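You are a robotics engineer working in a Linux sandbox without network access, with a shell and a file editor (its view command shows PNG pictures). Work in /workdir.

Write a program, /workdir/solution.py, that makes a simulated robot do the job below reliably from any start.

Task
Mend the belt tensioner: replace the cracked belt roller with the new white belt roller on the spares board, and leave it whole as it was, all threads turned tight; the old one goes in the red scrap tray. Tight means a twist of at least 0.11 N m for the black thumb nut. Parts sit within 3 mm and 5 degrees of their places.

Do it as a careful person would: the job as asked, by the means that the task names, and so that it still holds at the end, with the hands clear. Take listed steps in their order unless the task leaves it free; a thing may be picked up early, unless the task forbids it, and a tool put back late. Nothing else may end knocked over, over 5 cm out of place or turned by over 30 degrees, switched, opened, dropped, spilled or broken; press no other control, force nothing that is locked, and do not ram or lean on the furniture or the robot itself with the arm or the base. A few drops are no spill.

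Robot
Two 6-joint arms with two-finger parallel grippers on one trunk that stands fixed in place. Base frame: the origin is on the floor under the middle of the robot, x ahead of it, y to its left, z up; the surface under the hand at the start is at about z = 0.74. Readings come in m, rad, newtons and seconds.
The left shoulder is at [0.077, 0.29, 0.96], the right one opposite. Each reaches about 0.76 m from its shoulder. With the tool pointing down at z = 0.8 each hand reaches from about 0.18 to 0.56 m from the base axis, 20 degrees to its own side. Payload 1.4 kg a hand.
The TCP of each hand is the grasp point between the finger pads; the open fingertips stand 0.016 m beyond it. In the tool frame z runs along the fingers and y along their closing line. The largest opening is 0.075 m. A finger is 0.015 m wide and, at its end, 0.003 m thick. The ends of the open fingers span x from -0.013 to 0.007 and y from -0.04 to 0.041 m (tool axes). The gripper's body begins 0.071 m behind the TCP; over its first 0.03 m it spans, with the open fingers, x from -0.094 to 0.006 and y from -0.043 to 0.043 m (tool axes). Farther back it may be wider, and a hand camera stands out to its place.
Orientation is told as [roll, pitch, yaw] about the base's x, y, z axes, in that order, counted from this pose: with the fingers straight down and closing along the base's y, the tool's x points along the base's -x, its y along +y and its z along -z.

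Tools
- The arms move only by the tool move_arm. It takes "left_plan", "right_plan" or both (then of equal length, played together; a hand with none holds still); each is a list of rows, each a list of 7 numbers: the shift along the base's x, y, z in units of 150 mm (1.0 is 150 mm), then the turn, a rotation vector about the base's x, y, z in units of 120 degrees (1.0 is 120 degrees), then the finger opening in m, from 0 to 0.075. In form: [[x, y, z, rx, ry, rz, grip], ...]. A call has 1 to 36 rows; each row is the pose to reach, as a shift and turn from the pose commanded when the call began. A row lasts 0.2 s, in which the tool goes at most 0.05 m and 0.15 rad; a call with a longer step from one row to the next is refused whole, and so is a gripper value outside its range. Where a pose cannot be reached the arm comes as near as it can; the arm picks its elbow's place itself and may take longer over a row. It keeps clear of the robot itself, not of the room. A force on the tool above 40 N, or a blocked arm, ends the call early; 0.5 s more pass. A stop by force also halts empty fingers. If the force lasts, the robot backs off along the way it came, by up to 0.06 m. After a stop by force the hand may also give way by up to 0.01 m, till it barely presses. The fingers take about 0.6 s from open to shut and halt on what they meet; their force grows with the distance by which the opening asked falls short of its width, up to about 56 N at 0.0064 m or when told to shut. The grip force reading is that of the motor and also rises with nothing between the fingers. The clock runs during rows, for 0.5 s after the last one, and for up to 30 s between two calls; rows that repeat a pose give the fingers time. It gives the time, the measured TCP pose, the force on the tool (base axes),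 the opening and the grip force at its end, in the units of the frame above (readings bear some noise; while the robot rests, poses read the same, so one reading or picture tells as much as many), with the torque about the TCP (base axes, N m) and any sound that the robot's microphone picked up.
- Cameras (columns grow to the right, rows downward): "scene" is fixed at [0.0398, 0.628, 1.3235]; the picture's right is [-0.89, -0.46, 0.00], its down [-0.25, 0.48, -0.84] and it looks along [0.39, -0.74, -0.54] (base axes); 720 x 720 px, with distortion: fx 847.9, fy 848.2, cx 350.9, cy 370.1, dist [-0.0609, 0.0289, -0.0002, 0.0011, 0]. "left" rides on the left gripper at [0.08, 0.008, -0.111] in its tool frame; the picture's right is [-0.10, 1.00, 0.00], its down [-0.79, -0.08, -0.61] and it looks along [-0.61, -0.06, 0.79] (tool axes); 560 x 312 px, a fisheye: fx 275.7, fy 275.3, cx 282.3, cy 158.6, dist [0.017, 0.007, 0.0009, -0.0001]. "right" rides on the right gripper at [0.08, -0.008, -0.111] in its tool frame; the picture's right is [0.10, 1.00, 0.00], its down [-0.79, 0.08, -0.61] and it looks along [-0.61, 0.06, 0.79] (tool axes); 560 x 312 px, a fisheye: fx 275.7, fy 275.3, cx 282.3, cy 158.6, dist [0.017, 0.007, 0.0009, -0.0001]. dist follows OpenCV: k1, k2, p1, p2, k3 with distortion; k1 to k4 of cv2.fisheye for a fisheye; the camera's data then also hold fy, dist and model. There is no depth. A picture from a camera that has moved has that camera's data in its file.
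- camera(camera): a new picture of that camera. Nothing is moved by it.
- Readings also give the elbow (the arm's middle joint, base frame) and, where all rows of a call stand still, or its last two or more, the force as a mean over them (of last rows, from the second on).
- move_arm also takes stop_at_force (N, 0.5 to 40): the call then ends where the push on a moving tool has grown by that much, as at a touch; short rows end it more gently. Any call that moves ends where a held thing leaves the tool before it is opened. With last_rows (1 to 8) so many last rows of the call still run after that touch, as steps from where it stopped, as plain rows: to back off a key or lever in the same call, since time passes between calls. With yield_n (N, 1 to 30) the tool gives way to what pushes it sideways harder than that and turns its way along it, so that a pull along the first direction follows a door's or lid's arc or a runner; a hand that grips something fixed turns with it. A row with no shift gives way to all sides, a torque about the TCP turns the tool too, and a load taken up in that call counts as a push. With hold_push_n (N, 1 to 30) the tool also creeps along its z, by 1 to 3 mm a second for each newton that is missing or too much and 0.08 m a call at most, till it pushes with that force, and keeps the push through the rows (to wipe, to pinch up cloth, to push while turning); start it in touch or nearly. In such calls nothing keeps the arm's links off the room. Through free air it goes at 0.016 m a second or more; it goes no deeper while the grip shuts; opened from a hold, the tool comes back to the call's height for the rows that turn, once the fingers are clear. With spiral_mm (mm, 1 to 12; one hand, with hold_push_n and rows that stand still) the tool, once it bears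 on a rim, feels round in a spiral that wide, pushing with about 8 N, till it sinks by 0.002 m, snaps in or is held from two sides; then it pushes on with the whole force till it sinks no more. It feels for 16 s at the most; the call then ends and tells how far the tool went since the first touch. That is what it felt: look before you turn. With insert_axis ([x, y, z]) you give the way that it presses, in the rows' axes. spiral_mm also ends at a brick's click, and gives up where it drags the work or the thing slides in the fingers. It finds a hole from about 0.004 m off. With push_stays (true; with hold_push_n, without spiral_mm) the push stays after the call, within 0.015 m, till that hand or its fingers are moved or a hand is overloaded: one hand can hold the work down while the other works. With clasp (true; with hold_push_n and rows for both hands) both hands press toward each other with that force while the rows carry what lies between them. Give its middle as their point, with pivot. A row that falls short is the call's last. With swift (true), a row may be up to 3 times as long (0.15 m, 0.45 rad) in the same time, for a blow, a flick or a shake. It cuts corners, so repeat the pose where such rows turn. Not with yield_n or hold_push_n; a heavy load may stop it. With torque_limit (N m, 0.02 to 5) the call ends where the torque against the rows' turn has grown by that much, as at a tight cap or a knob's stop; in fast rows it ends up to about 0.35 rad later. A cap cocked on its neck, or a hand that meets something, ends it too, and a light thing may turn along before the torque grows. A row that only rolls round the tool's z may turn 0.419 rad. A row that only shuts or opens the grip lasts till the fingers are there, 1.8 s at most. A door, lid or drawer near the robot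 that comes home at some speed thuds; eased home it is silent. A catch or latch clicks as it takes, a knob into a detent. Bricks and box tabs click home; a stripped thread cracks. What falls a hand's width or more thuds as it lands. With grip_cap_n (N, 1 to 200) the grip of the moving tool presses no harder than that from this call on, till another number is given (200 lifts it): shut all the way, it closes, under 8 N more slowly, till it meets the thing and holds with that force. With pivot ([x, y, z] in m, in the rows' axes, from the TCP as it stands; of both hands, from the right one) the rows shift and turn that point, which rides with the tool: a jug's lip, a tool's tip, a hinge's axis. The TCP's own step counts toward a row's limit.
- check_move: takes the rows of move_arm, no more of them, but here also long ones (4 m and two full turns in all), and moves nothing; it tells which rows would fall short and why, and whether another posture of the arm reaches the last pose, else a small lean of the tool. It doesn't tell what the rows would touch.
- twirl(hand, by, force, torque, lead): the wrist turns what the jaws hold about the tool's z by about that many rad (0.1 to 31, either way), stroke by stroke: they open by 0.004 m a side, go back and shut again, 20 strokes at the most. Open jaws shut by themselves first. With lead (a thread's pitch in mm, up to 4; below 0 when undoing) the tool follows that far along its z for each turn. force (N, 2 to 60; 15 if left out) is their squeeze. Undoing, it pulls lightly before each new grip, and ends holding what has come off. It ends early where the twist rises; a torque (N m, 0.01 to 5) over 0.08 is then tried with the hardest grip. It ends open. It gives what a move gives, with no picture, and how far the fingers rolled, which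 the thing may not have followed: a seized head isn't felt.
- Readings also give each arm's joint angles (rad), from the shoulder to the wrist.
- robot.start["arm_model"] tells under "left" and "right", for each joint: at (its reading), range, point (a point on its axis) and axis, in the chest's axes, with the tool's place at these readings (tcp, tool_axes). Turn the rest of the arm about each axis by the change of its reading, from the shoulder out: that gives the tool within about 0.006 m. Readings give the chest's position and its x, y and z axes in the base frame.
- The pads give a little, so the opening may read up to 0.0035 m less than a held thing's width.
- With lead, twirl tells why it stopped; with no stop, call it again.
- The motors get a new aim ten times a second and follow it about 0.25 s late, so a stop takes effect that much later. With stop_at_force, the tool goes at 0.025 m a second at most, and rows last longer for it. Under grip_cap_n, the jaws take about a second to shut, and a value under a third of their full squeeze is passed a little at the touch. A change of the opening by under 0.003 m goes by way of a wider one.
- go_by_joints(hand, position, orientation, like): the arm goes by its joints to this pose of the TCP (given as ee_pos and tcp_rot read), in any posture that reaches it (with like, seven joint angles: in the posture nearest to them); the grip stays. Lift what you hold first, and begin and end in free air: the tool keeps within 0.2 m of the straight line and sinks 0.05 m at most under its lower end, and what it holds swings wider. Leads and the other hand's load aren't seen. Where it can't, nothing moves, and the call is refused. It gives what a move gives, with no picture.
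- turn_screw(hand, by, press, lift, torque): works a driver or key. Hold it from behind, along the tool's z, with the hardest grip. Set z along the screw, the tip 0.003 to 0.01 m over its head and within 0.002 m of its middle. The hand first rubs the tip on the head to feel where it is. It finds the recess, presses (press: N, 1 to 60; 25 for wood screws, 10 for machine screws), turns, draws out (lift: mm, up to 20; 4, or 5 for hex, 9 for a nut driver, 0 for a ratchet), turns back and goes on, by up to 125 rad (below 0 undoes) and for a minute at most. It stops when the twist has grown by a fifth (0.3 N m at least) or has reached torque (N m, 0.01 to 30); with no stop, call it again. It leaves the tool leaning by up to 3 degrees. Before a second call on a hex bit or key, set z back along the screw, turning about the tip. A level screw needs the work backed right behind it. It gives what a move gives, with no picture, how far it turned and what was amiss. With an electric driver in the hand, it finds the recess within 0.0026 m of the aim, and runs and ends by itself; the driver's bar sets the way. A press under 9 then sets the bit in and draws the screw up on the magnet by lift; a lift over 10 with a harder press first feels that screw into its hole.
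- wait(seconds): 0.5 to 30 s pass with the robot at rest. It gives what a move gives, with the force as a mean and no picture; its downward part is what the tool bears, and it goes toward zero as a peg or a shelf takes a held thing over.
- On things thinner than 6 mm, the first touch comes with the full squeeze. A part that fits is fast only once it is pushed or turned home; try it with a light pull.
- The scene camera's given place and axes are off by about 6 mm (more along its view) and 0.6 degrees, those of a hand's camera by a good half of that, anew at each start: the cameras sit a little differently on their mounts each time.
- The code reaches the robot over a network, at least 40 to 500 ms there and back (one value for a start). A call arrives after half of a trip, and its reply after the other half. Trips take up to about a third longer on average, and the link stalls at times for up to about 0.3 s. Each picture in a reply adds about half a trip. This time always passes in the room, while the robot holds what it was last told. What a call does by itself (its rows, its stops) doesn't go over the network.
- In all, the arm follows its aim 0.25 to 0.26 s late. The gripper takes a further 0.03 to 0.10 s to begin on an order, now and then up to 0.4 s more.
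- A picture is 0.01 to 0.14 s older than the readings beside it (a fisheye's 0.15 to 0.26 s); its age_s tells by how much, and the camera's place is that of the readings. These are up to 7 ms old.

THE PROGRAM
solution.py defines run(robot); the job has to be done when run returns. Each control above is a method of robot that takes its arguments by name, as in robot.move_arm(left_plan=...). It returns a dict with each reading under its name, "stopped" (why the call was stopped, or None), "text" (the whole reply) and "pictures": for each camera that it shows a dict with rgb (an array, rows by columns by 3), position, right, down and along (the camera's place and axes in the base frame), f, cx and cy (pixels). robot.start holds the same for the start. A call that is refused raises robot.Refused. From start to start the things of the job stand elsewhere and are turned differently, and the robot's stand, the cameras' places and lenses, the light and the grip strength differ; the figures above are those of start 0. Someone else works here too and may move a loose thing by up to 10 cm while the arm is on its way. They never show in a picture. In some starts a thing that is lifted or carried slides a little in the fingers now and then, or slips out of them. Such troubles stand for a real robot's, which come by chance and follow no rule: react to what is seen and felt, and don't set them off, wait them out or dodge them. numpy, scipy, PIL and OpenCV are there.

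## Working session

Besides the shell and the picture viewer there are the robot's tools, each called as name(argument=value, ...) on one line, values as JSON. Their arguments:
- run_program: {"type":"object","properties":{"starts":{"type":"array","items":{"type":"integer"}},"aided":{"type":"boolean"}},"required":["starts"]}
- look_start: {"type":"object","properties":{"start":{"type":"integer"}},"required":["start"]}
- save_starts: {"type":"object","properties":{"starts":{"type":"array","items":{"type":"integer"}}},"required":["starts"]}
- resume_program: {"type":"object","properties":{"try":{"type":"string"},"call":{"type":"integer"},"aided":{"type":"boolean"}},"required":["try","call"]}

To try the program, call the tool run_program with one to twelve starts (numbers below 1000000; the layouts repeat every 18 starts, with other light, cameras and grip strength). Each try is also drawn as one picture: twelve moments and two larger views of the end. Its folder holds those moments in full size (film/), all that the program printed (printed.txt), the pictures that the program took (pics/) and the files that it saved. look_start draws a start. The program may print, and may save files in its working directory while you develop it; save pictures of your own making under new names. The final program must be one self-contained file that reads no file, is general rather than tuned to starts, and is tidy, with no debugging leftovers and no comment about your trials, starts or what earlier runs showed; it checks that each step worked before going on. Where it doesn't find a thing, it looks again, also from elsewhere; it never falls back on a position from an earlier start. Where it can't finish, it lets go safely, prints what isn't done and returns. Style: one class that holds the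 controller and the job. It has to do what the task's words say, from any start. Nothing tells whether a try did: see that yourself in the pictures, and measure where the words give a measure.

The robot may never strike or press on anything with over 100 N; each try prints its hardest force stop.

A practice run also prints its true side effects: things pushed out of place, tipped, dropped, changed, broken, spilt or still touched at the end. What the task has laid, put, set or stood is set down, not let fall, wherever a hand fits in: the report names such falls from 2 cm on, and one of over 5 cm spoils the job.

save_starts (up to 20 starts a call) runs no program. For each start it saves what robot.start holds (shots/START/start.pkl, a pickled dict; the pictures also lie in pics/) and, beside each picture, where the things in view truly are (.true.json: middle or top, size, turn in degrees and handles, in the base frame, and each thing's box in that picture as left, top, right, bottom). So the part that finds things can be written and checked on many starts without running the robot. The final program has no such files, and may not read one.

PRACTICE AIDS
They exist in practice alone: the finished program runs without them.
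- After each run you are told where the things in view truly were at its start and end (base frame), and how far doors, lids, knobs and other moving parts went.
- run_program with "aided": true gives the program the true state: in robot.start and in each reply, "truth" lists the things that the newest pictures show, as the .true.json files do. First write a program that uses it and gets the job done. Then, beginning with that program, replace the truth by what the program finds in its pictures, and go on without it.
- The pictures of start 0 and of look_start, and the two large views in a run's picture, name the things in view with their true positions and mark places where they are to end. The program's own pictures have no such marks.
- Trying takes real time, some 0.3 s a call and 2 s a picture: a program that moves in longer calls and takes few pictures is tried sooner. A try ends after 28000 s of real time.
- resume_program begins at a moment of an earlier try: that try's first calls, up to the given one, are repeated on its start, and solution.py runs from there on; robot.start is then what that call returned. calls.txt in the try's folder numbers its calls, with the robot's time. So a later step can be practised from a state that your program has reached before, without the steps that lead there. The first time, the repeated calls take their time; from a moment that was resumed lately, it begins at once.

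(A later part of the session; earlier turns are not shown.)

```bash
cd /workdir; ls -R runs/003_start0 | head -50; head -c 7000 runs/003_start0/printed.txt | cut -c1-600; cat runs/003_start0/calls.txt | head -12; ls
```

```text
runs/003_start0:
calls.txt
film
film.png
log.pkl
pics
printed.txt
solution.py

runs/003_start0/film:
00_0s.png
01_5s.png
02_5s.png
03_10s.png
04_16s.png
05_16s.png
06_22s.png
07_22s.png
08_27s.png
09_28s.png
10_28s.png
11_28s.png

runs/003_start0/pics:
000_left.json
000_left.png
000_right.json
000_right.png
000_scene.json
000_scene.png
003_right.json
003_right.png
006_right.json
006_right.png
008_right.json
008_right.png
010_right.json
010_right.png
012_right.json
012_right.png
015_right.json
015_right.png
041_scene.json
041_scene.png
/workdir/runs/003_start0 ['Refused', 'start']
[{'name': 'tensioner base', 'centre': [0.386, -0.038, 0.776], 'size': [0.16, 0.1, 0.073], 'yaw': -85.0, 'tilt': 0, 'foot_top_z': [0.74, 0.813]}, {'name': 'white belt roller', 'centre': [0.382, 0.0, 0.793], 'size': [0.036, 0.036, 0.02], 'yaw': -85.0, 'tilt': 0, 'foot_top_z': [0.783, 0.803]}, {'name': 'white belt roller', 'centre': [0.495, -0.037, 0.75], 'size': [0.036, 0.036, 0.02], 'yaw': -144.0, 'tilt': 0, 'foot_top_z': [0.74, 0.76]}, {'name': 'black thumb nut', 'centre': [0.382, 0.0, 0.812], 'size': [0.026, 0.026, 0.016], 'yaw': -85.0, 'tilt': 0, 'foot_top_z': [0.804, 0.82]}, {'name': 'black
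move [0.3  0.33 1.  ] err mm [-0.1 -0.6 -3.1] rot err deg [ 0.57 -0.06  1.2 ] F [0.3, 0.2, -3.4] [0.05, -0.08, 0.06] t 2.2 None [] 1.5
time_s: 2.2
left_ee_pos: [0.2999, 0.3294, 0.9969]
left_tcp_rot: [-0.002, -0.003, 0.012]
left_contact_force: [0.3, 0.2, -3.4]
left_torque: [0.05, -0.08, 0.06]
left_gripper_width: 0.075
left_grasp_force: 0.0
left_joint angles: [-0.106, 0.049, 0.0, 1.709, 1.382, 1.569, -0.094]
left_elbow: [0.094, 0.3036, 1.224]
right_ee_pos: [0.3467, -0.1895, 0.9681]
right_tcp_rot: [0.011, -0.005, 0.012]
right_contact_force: [-0.8, 0.0, 0.3]
right_torque: [0.02, -0.02, 0.02]
right_gripper_width: 0.0749
right_grasp_force: 0.0
right_joint angles: [0.319, 0.286, 0.0, 1.541, 1.306, 1.564, 0.309]
right_elbow: [0.1491, -0.2691, 1.2121]
left joints allow a turn about the tool's z of: [1.92, -2.269]
chest position: [-0.0001, 0.0, 0.96]
chest axes: [[1.0, 0.0, 0.0], [0.0, 1.0, 0.0], [0.0, 0.0, 1.0]]
move [ 0.389 -0.076  0.913] err mm [-3.   0.3 -0.2] rot err deg [ 0.62 -0.2  -0.61] F [-7.7, -5.7, -1.9] [0.07, 0.02, -0.05] t 4.0 None [] 1.3
move [ 0.389 -0.076  0.863] err mm [-2.6  1.2  2.8] rot err deg [ 0.27  0.32 -0.44] F [-1.0, -0.3, 3.0] [0.0, 0.1, -0.09] t 5.3 None [] 0.8
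move [ 0.389 -0.076  0.843] err mm [-0.8  1.4  2.6] rot err deg [ 0.33  0.22 -0.44] F [-0.6, -0.1, 1.5] [0.04, 0.07, -0.03] t 6.4 None [] 0.6
move [ 0.389 -0.076  0.913] err mm [-1.6 -2.9 -2.2] rot err deg [-0.75  0.83 -0.63] F [5.4, 4.7, 0.4] [-0.06, 0.02, -0.06] t 8.1 None [] 1.1
move [ 0.389 -0.076  0.863] err mm [-0.1 -1.5  0.1] rot err deg [-0.47  0.33 -0.65] F [1.0, 0.0, 2.1] [-0.06, 0.04, -0.02] t 9.4 None [] 0.9
move [ 0.389 -0.076  0.843] err mm [-0.5 -1.1 -0.2] rot err deg [-0.36  0.26 -0.63] F [-0.1, 0.7, 1.8] [-0.04, 0.03, -0.04] t 10.5 None [] 0.7
taken
move [ 0.39  -0.076  0.843] err mm [-0.9 -1.1 -0.9] rot err deg [-0.36  0.26 -0.63] F [-6.5, -3.8, 0.6] [-0.08, 0.05, -0.08] t 11.4 None [] 0.7
move [ 0.391 -0.076  0.843] err mm [1.  0.3 1.3] rot err deg [-0.18 -0.1  -0.66] F [-6.2, -3.0, -0.2] [-0.02, -0.03, -0.01] t 12.1 None [] 0.5
move [ 0.392 -0.076  0.843] err mm [0.1 0.3 1.3] rot err deg [-0.18 -0.1  -0.66] F [-5.5, -3.2, 0.6] [0.03, 0.01, -0.07] t 12.9 None [] 0.5
move [ 0.393 -0.076  0.843] err mm [ 0.1 -1.1 -0.1] rot err deg [-0.17 -0.02 -0.75] F [-5.4, -2.6, -0.1] [-0.01, 0.0, -0.07] t 13.7 None [] 0.7
move [ 0.392 -0.076  0.843] err mm [ 0.9 -0.8 -0. ] rot err deg [-0.17 -0.02 -0.75] F [0.5, 1.1, 1.5] [-0.02, 0.01, -0.09] t 14.5 None [] 0.7
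move [ 0.391 -0.076  0.843] err mm [ 1.  -0.5 -0.3] rot err deg [-0.28  0.04 -0.66] F [4.0, 3.0, -0.2] [-0.04, -0.01, -0.05] t 15.3 None [] 0.7
move [ 0.39  -0.076  0.843] err mm [ 0.3 -0.8 -1. ] rot err deg [-0.36  0.26 -0.52] F [4.2, 2.9, -0.3] [-0.01, 0.0, -0.02] t 16.1 None [] 0.7
move [ 0.389 -0.076  0.843] err mm [-0.9 -1.6 -1.4] rot err deg [-0.5   0.37 -0.43] F [5.9, 3.7, -1.0] [-0.02, -0.03, -0.06] t 16.9 None [] 1.5
move [ 0.389 -0.074  0.843] err mm [-1.9 -2.4 -2. ] rot err deg [-0.46  0.4  -0.23] F [-1.0, -0.7, -0.9] [-0.07, 0.03, -0.03] t 17.6 None [] 0.7
move [ 0.389 -0.072  0.843] err mm [-1.3 -1.6 -0.1] rot err deg [-0.34  0.14 -0.03] F [-3.1, -3.3, -1.0] [-0.02, 0.03, 0.04] t 18.4 None [] 0.6
move [ 0.389 -0.07   0.843] err mm [ 0.5 -1.2  0.4] rot err deg [-0.2   0.02  0.17] F [-4.7, -4.2, 1.1] [0.0, -0.01, 0.03] t 19.2 None [] 0.6
move [ 0.389 -0.072  0.843] err mm [0.6 0.6 0.7] rot err deg [-0.14 -0.07  0.11] F [2.1, 2.2, 0.2] [0.01, 0.0, 0.0] t 20.0 None [] 0.7
move [ 0.389 -0.074  0.843] err mm [-1.  -0.6 -1.6] rot err deg [-0.4   0.31 -0.12] F [5.1, 3.7, 0.7] [-0.02, 0.02, -0.05] t 20.8 None [] 0.6
move [ 0.389 -0.076  0.843] err mm [-0.2  0.1 -1.6] rot err deg [-0.44  0.28 -0.31] F [2.4, 2.5, -2.0] [-0.04, 0.04, -0.04] t 21.5 None [] 0.6
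move [ 0.389 -0.076  0.845] err mm [ 0.4  0.  -1.7] rot err deg [-0.28  0.04 -0.43] F [4.5, 3.8, -1.3] [-0.01, -0.01, -0.01] t 22.3 None [] 1.5
move [ 0.389 -0.076  0.847] err mm [ 0.6  0.1 -3. ] rot err deg [-0.28  0.04 -0.43] F [1.7, 0.8, -3.9] [0.01, -0.06, -0.05] t 23.1 None [] 0.6
move [ 0.389 -0.076  0.849] err mm [ 0.3 -0.3 -2.9] rot err deg [-0.21 -0.05 -0.43] F [0.8, 1.3, -3.6] [0.0, -0.04, -0.03] t 23.9 None [] 0.6
move [ 0.389 -0.076  0.851] err mm [ 0.9 -0.3 -1.8] rot err deg [-0.21 -0.05 -0.43] F [0.4, 1.0, -4.8] [0.03, -0.05, 0.0] t 24.7 None [] 0.5
move [ 0.389 -0.076  0.853] err mm [ 0.6  0.3 -2. ] rot err deg [-0.2   0.02 -0.29] F [1.0, 0.6, -4.6] [-0.01, -0.08, -0.01] t 25.6 None [] 0.6
move [ 0.389 -0.076  0.851] err mm [ 0.7 -0.2  0.2] rot err deg [-0.24  0.07 -0.4 ] F [-0.8, -0.4, -3.3] [0.05, -0.04, -0.04] t 26.4 None [] 0.7
move [ 0.389 -0.076  0.849] err mm [-1.  -0.9  0.7] rot err deg [-0.41  0.23 -0.43] F [3.6, 2.7, 0.5] [0.02, 0.04, -0.04] t 27.2 None [] 0.7
move [ 0.389 -0.076  0.847] err mm [-1.4 -1.2  0.9] rot err deg [-0.44  0.28 -0.37] F [0.1, 1.2, 2.2] [-0.05, 0.04, -0.01] t 28.0 None [] 1.4
1 2.2 s move_arm
2 4.0 s move_arm
3 4.0 s camera
4 5.3 s move_arm
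5 5.3 s camera
6 6.4 s move_arm
7 6.4 s camera
8 8.1 s move_arm
9 8.1 s camera
10 9.4 s move_arm
11 9.4 s camera
12 10.5 s move_arm
dev
pics
runs
shots
solution.py
start0
```

View /workdir/runs/003_start0/film.png

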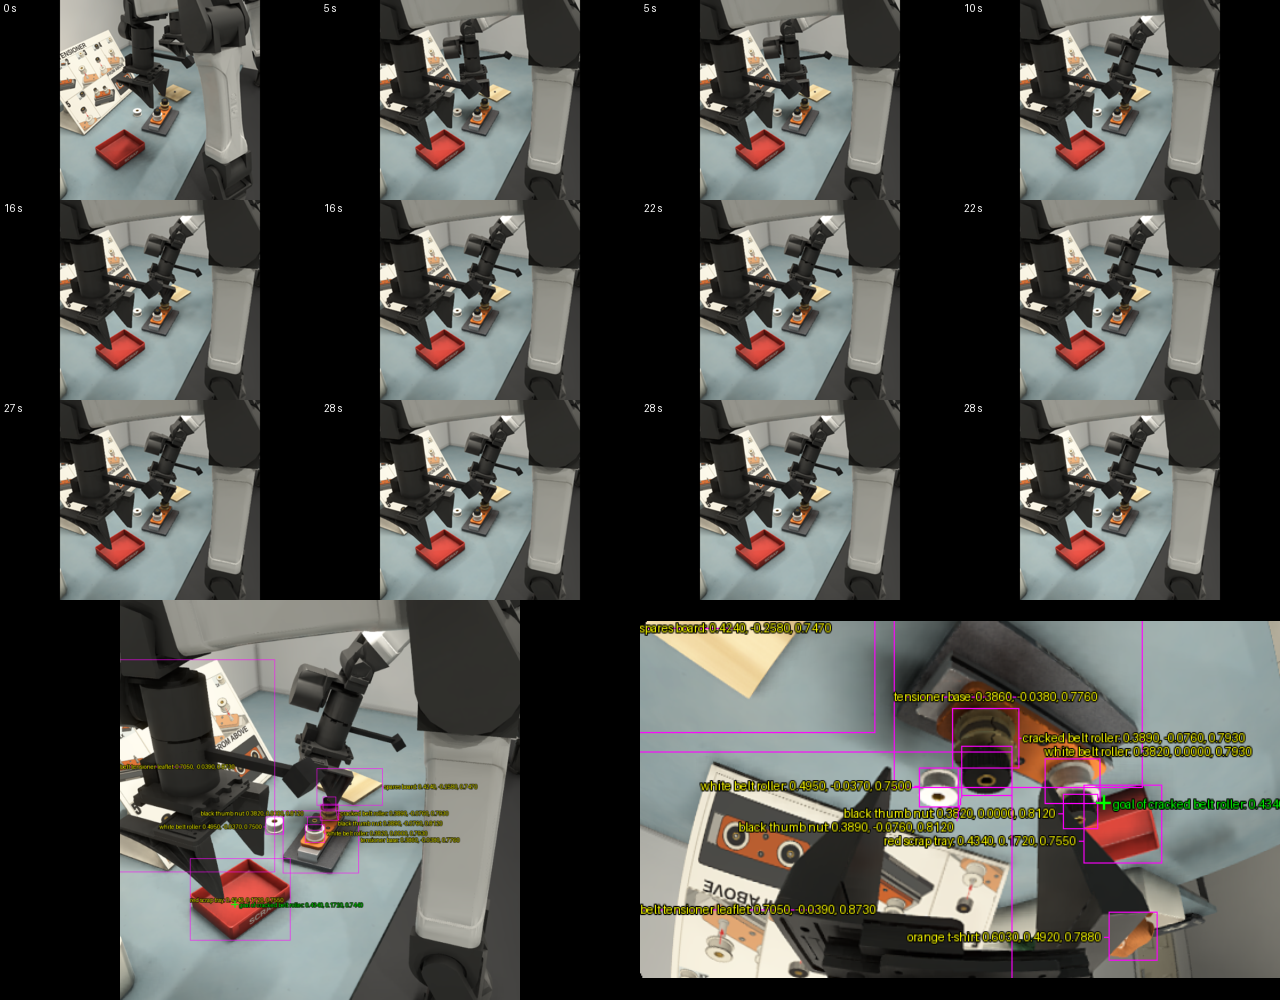

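```bash
cd /workdir; cat > dev/tile.py <<'E'
import cv2,sys,numpy as np,glob,os
def tile(files,out='/workdir/dev/z.png',cols=3,scale=1.0,crop=None,flip=False):
    ims=[]
    for f in files:
        im=cv2.imread(f) if isinstance(f,str) else f
        if crop: im=im[crop[1]:crop[3],crop[0]:crop[2]]
        if flip: im=im[::-1,::-1]
        im=cv2.resize(im,None,fx=scale,fy=scale,interpolation=cv2.INTER_CUBIC)
        if isinstance(f,str): cv2.putText(im,os.path.basename(f)[:-4],(5,18),0,0.55,(0,255,255),2)
        ims.append(im)
    h=max(i.shape[0] for i in ims); w=max(i.shape[1] for i in ims)
    ims=[cv2.copyMakeBorder(i,0,h-i.shape[0],0,w-i.shape[1],0) for i in ims]
    while len(ims)%cols: ims.append(np.zeros_like(ims[0]))
    cv2.imwrite(out,np.vstack([np.hstack(ims[i:i+cols]) for i in range(0,len(ims),cols)]))
if __name__=='__main__':
    import argparse
    a=argparse.ArgumentParser(); a.add_argument('f',nargs='+'); a.add_argument('-c',type=int,default=3); a.add_argument('-s',type=float,default=1); a.add_argument('--crop',type=int,nargs=4); a.add_argument('--flip',action='store_true'); a.add_argument('-o',default='/workdir/dev/z.png')
    a=a.parse_args(); tile(a.f,a.o,a.c,a.s,a.crop,a.flip)
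E
cd runs/003_start0/pics; python3 ../../../dev/tile.py 003_right.png 010_right.png 006_right.png 012_right.png 008_right.png 015_right.png -c 2 -s 1.6
```

```text
(no output)
```

View /workdir/dev/z.png

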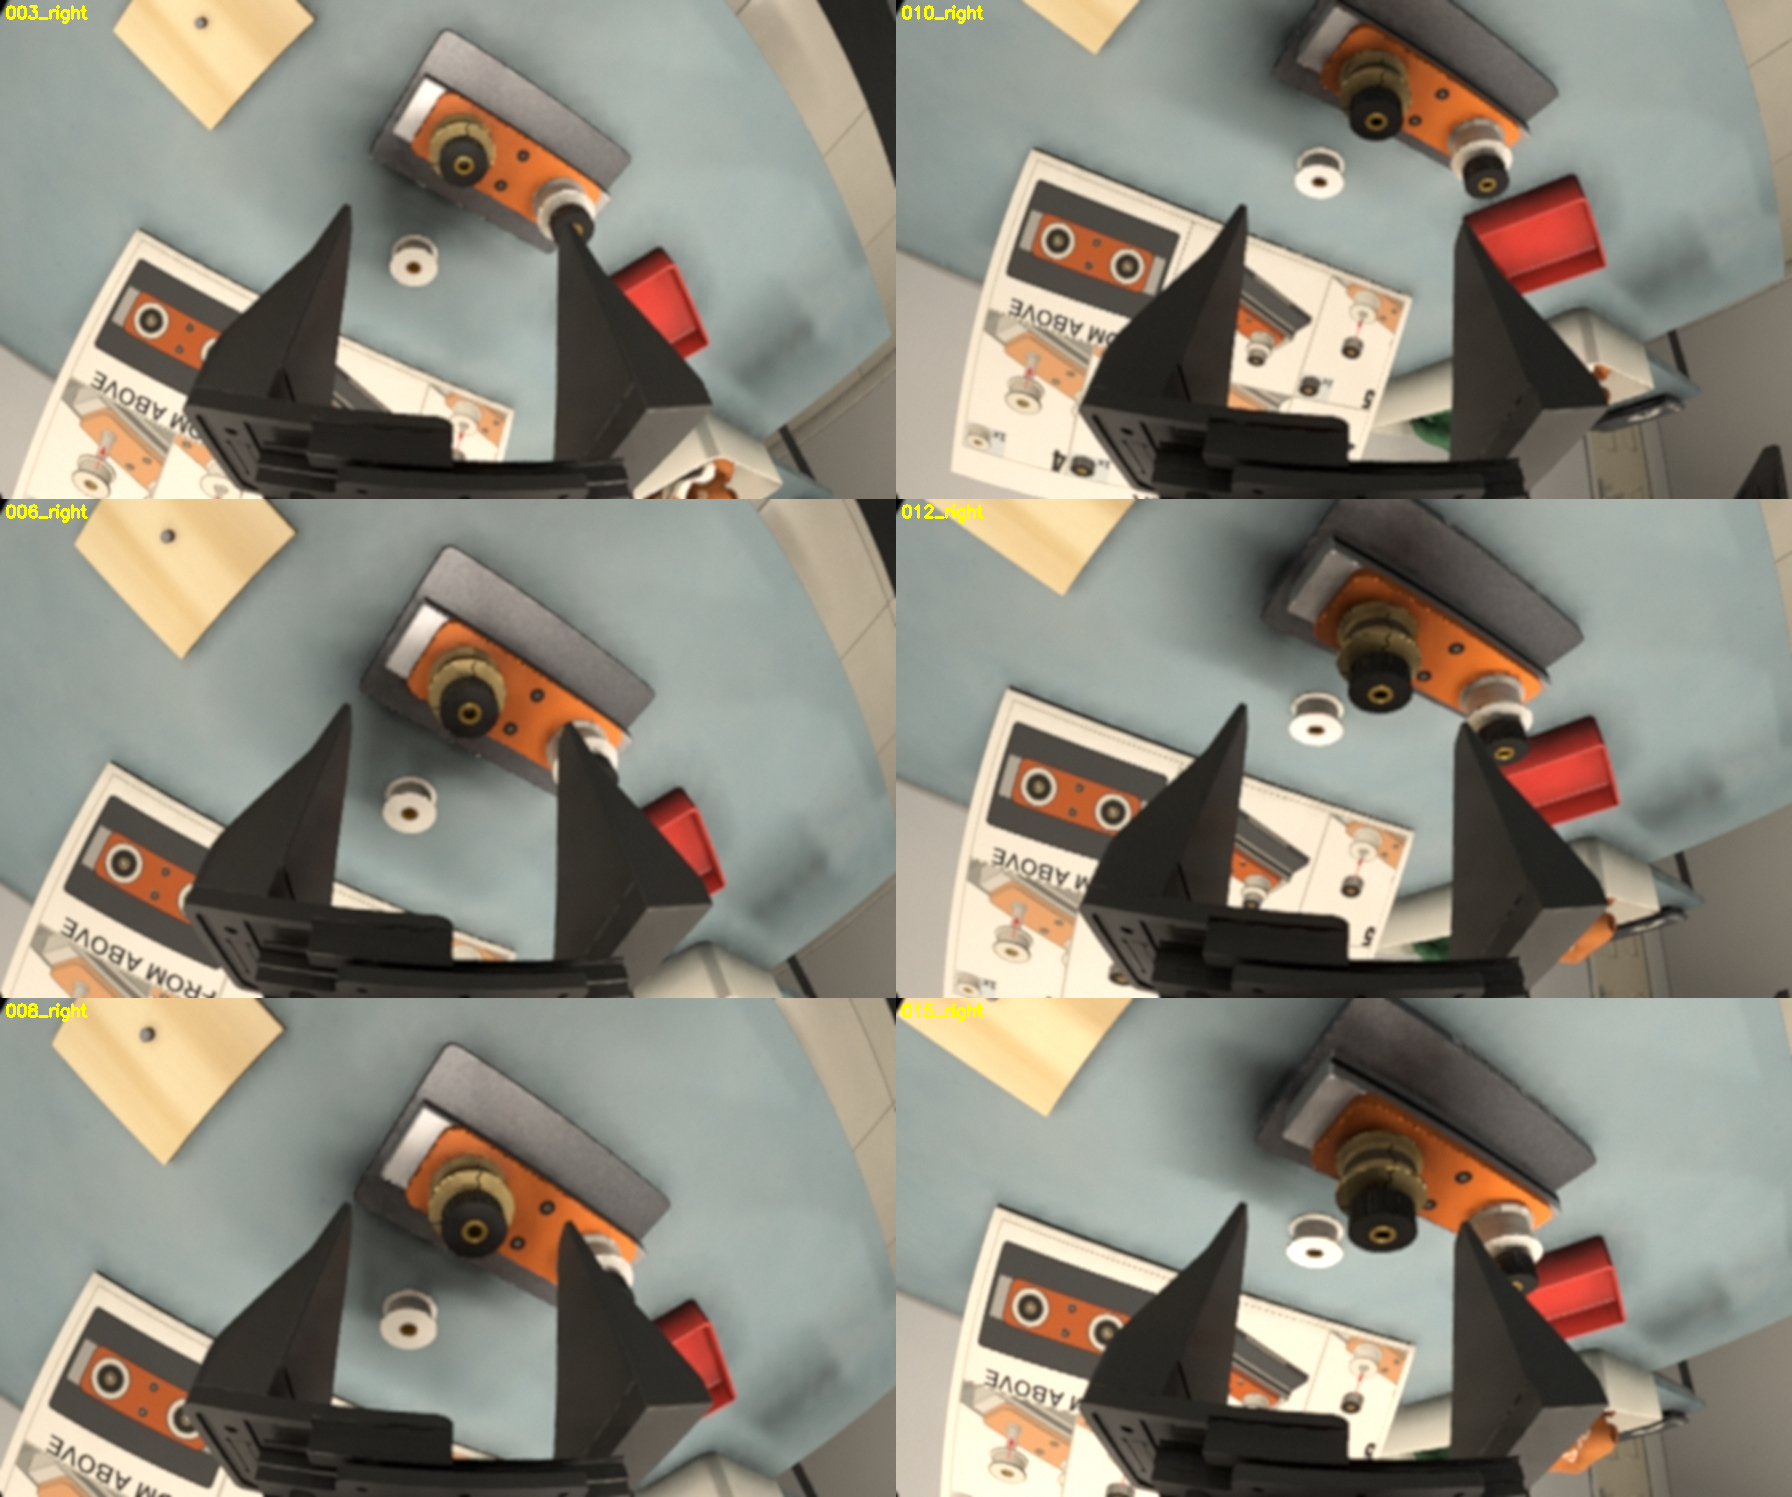

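```bash
cd /workdir; python3 - <<'E'
import cv2,json,numpy as np,sys
sys.path.insert(0,'dev')
from tile import tile
ims=[]
for i in (13,2,17,15,6,12):
    t=[t for t in json.load(open(f'shots/{i}/pics/000_scene.true.json'))['things'] if t['name']=='tensioner base'][0]
    b=t['box']; cx,cy=(b[0]+b[2])//2,(b[1]+b[3])//2
    im=cv2.imread(f'shots/{i}/pics/000_scene.png')[cy-80:cy+80,cx-105:cx+105]
    ims.append(im)
tile(ims,cols=2,scale=4)
E
```

```text
(no output)
```

View /workdir/dev/z.png

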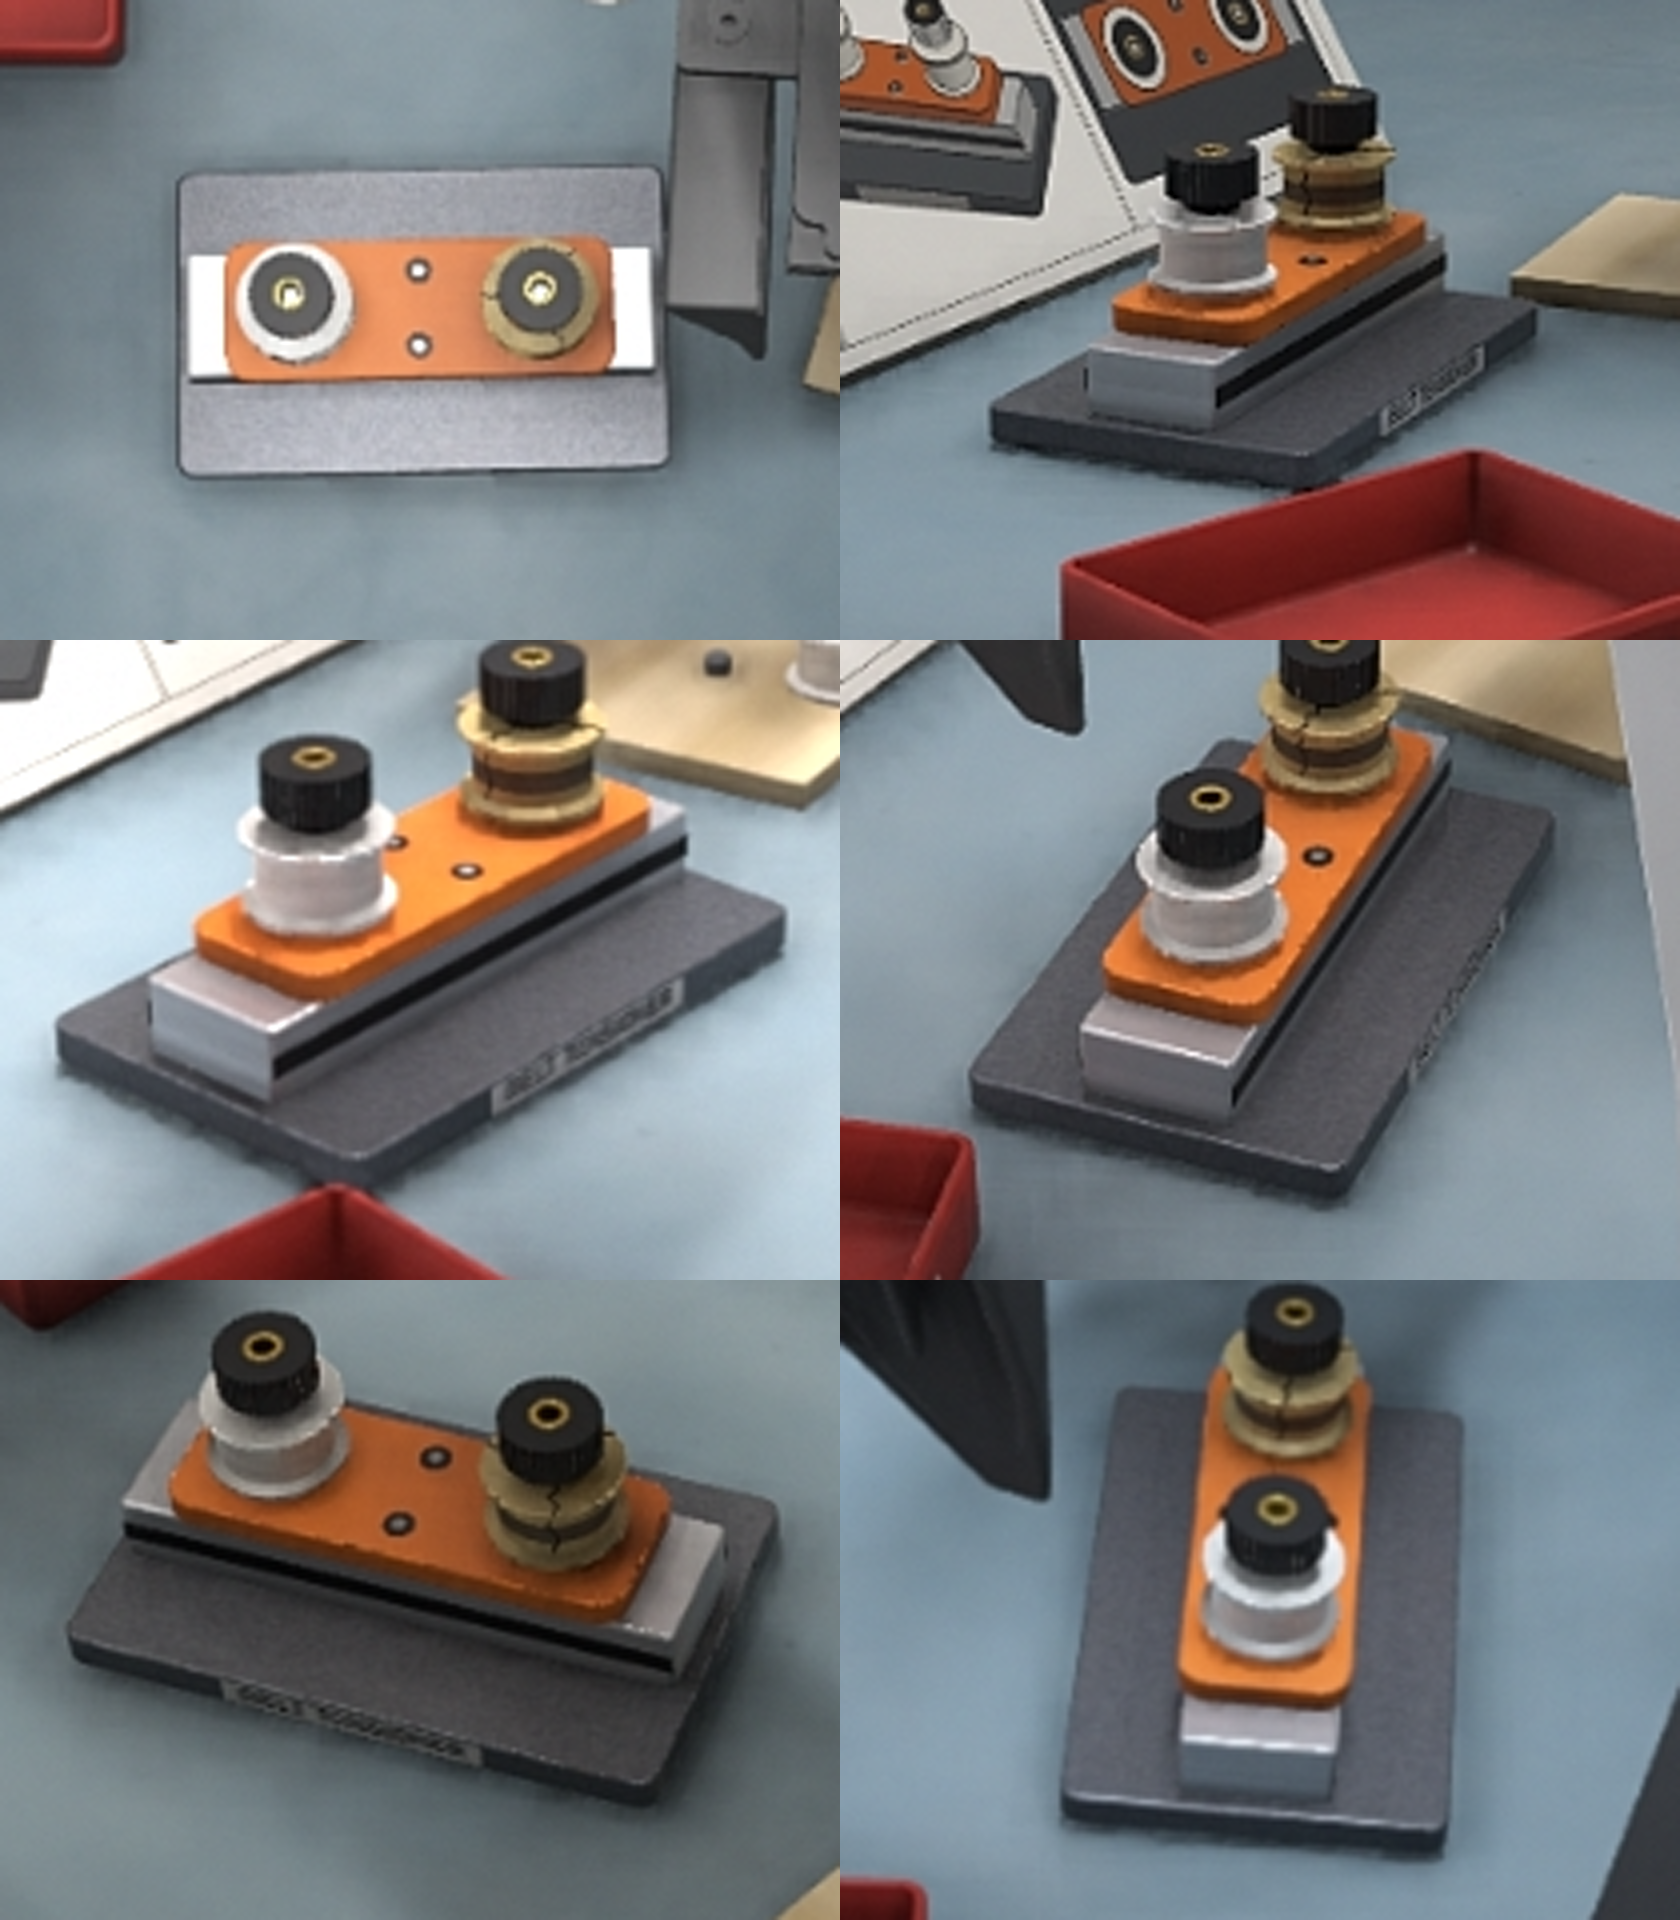

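```bash
cd /workdir; cat > dev/basic.py <<'E'
import numpy as np, pickle, os, time
from scipy.spatial.transform import Rotation as Rot
R0=np.diag([-1.,1,-1])
def rpy(r): return Rot.from_euler('xyz',r).as_matrix()@R0
LOG=[]
def truth(rep,name,pick=None):
    L=[t for t in rep['truth'] if t['name']==name and 'centre' in t]
    if pick: L=sorted(L,key=pick)
    return L[0] if L else None
class Arm:
    def __init__(s,robot,name):
        s.r=robot; s.n=name; s.last=robot.start
        s.cp=np.array(robot.start[name+'_ee_pos']); s.cR=rpy(robot.start[name+'_tcp_rot']); s.g=float(min(0.075,robot.start[name+'_gripper_width']))
        s.base=np.array([0.06,0.3 if name=='left' else -0.3])
    def p(s): return np.array(s.last[s.n+'_ee_pos'])
    def R(s): return rpy(s.last[s.n+'_tcp_rot'])
    def move(s,p=None,R=None,g=None,step=0.03,rstep=0.12,hold=0,quiet=False,**kw):
        p=s.cp if p is None else np.array(p); R=s.cR if R is None else R; g=s.g if g is None else g
        d=p-s.cp; w=Rot.from_matrix(R@s.cR.T).as_rotvec()
        n=int(max(1,np.ceil(np.linalg.norm(d)/step),np.ceil(np.linalg.norm(w)/rstep)))
        rows=[list(d*k/n/0.15)+list(w*k/n/np.radians(120))+[g] for k in range(1,n+1)]
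        rows+=[rows[-1]]*hold
        s.last=s.r.move_arm(**{s.n+'_plan':[[float(x) for x in r] for r in rows]},**kw)
        s.cp,s.cR,s.g=p,R,g
        if not quiet: s.show()
        return s.last
    def show(s):
        l=s.last
        print(s.n,'at',np.round(s.p(),4),'err mm',np.round((s.p()-s.cp)*1e3,1),'rot err',np.round(np.degrees(Rot.from_matrix(s.R()@s.cR.T).as_rotvec()),2),'F',l[s.n+'_contact_force'],l[s.n+'_torque'],'w',l[s.n+'_gripper_width'],l[s.n+'_grasp_force'],'t',l['time_s'],l['stopped'])
    def ori(s,p,tilt,dyaw=0):
        yaw=np.arctan2(p[1]-s.base[1],p[0]-s.base[0])+np.radians(dyaw)
        return rpy([0,-np.radians(tilt),yaw])
    def snap(s,tag=None,cam=None):
        cam=cam or s.n
        r=s.r.camera(camera=cam)
        e=dict(tag=tag,cam=cam,pic=r['pictures'][cam],read={k:v for k,v in s.last.items() if k not in('pictures','text')},truth=r.get('truth'),cp=s.cp.copy(),cR=s.cR.copy())
        LOG.append(e); return e
def save(): pickle.dump(LOG,open('log.pkl','wb'))
E
cat > solution.py <<'E'
import sys; sys.path.insert(0,'/workdir/dev')
from basic import *
def run(robot):
    t=truth(robot.start,'tensioner base'); b=np.array(t['centre']); a=np.radians(t['yaw'])
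    c=b+0.038*np.array([np.cos(a),np.sin(a),0]); c[2]=0.82
    L,R=Arm(robot,'left'),Arm(robot,'right')
    park={'left':[0.28,0.38,1.0],'right':[0.28,-0.38,1.0]}
    for A in (L,R): A.move(park[A.n],hold=1)
    for A in (R,L):
        r=np.linalg.norm(c[:2]-A.base)
        t0=10 if r<0.48 else 25
        for (h,tilt,dy) in [(0.12,t0,0),(0.07,t0,0),(0.035,t0,0),(0.035,t0,-40),(0.035,t0,40),(0.04,t0+15,0),(0.07,t0+20,-25),(0.07,t0+20,25),(0.12,t0,0)]:
            p=c+[0,0,h]
            A.move(p,A.ori(p,tilt,dy),hold=2)
            A.snap((h,tilt,dy))
        A.move(park[A.n],rpy([0,0,0]))
    R.snap('scene','scene')
    save()
E
```

```text
(no output)
```

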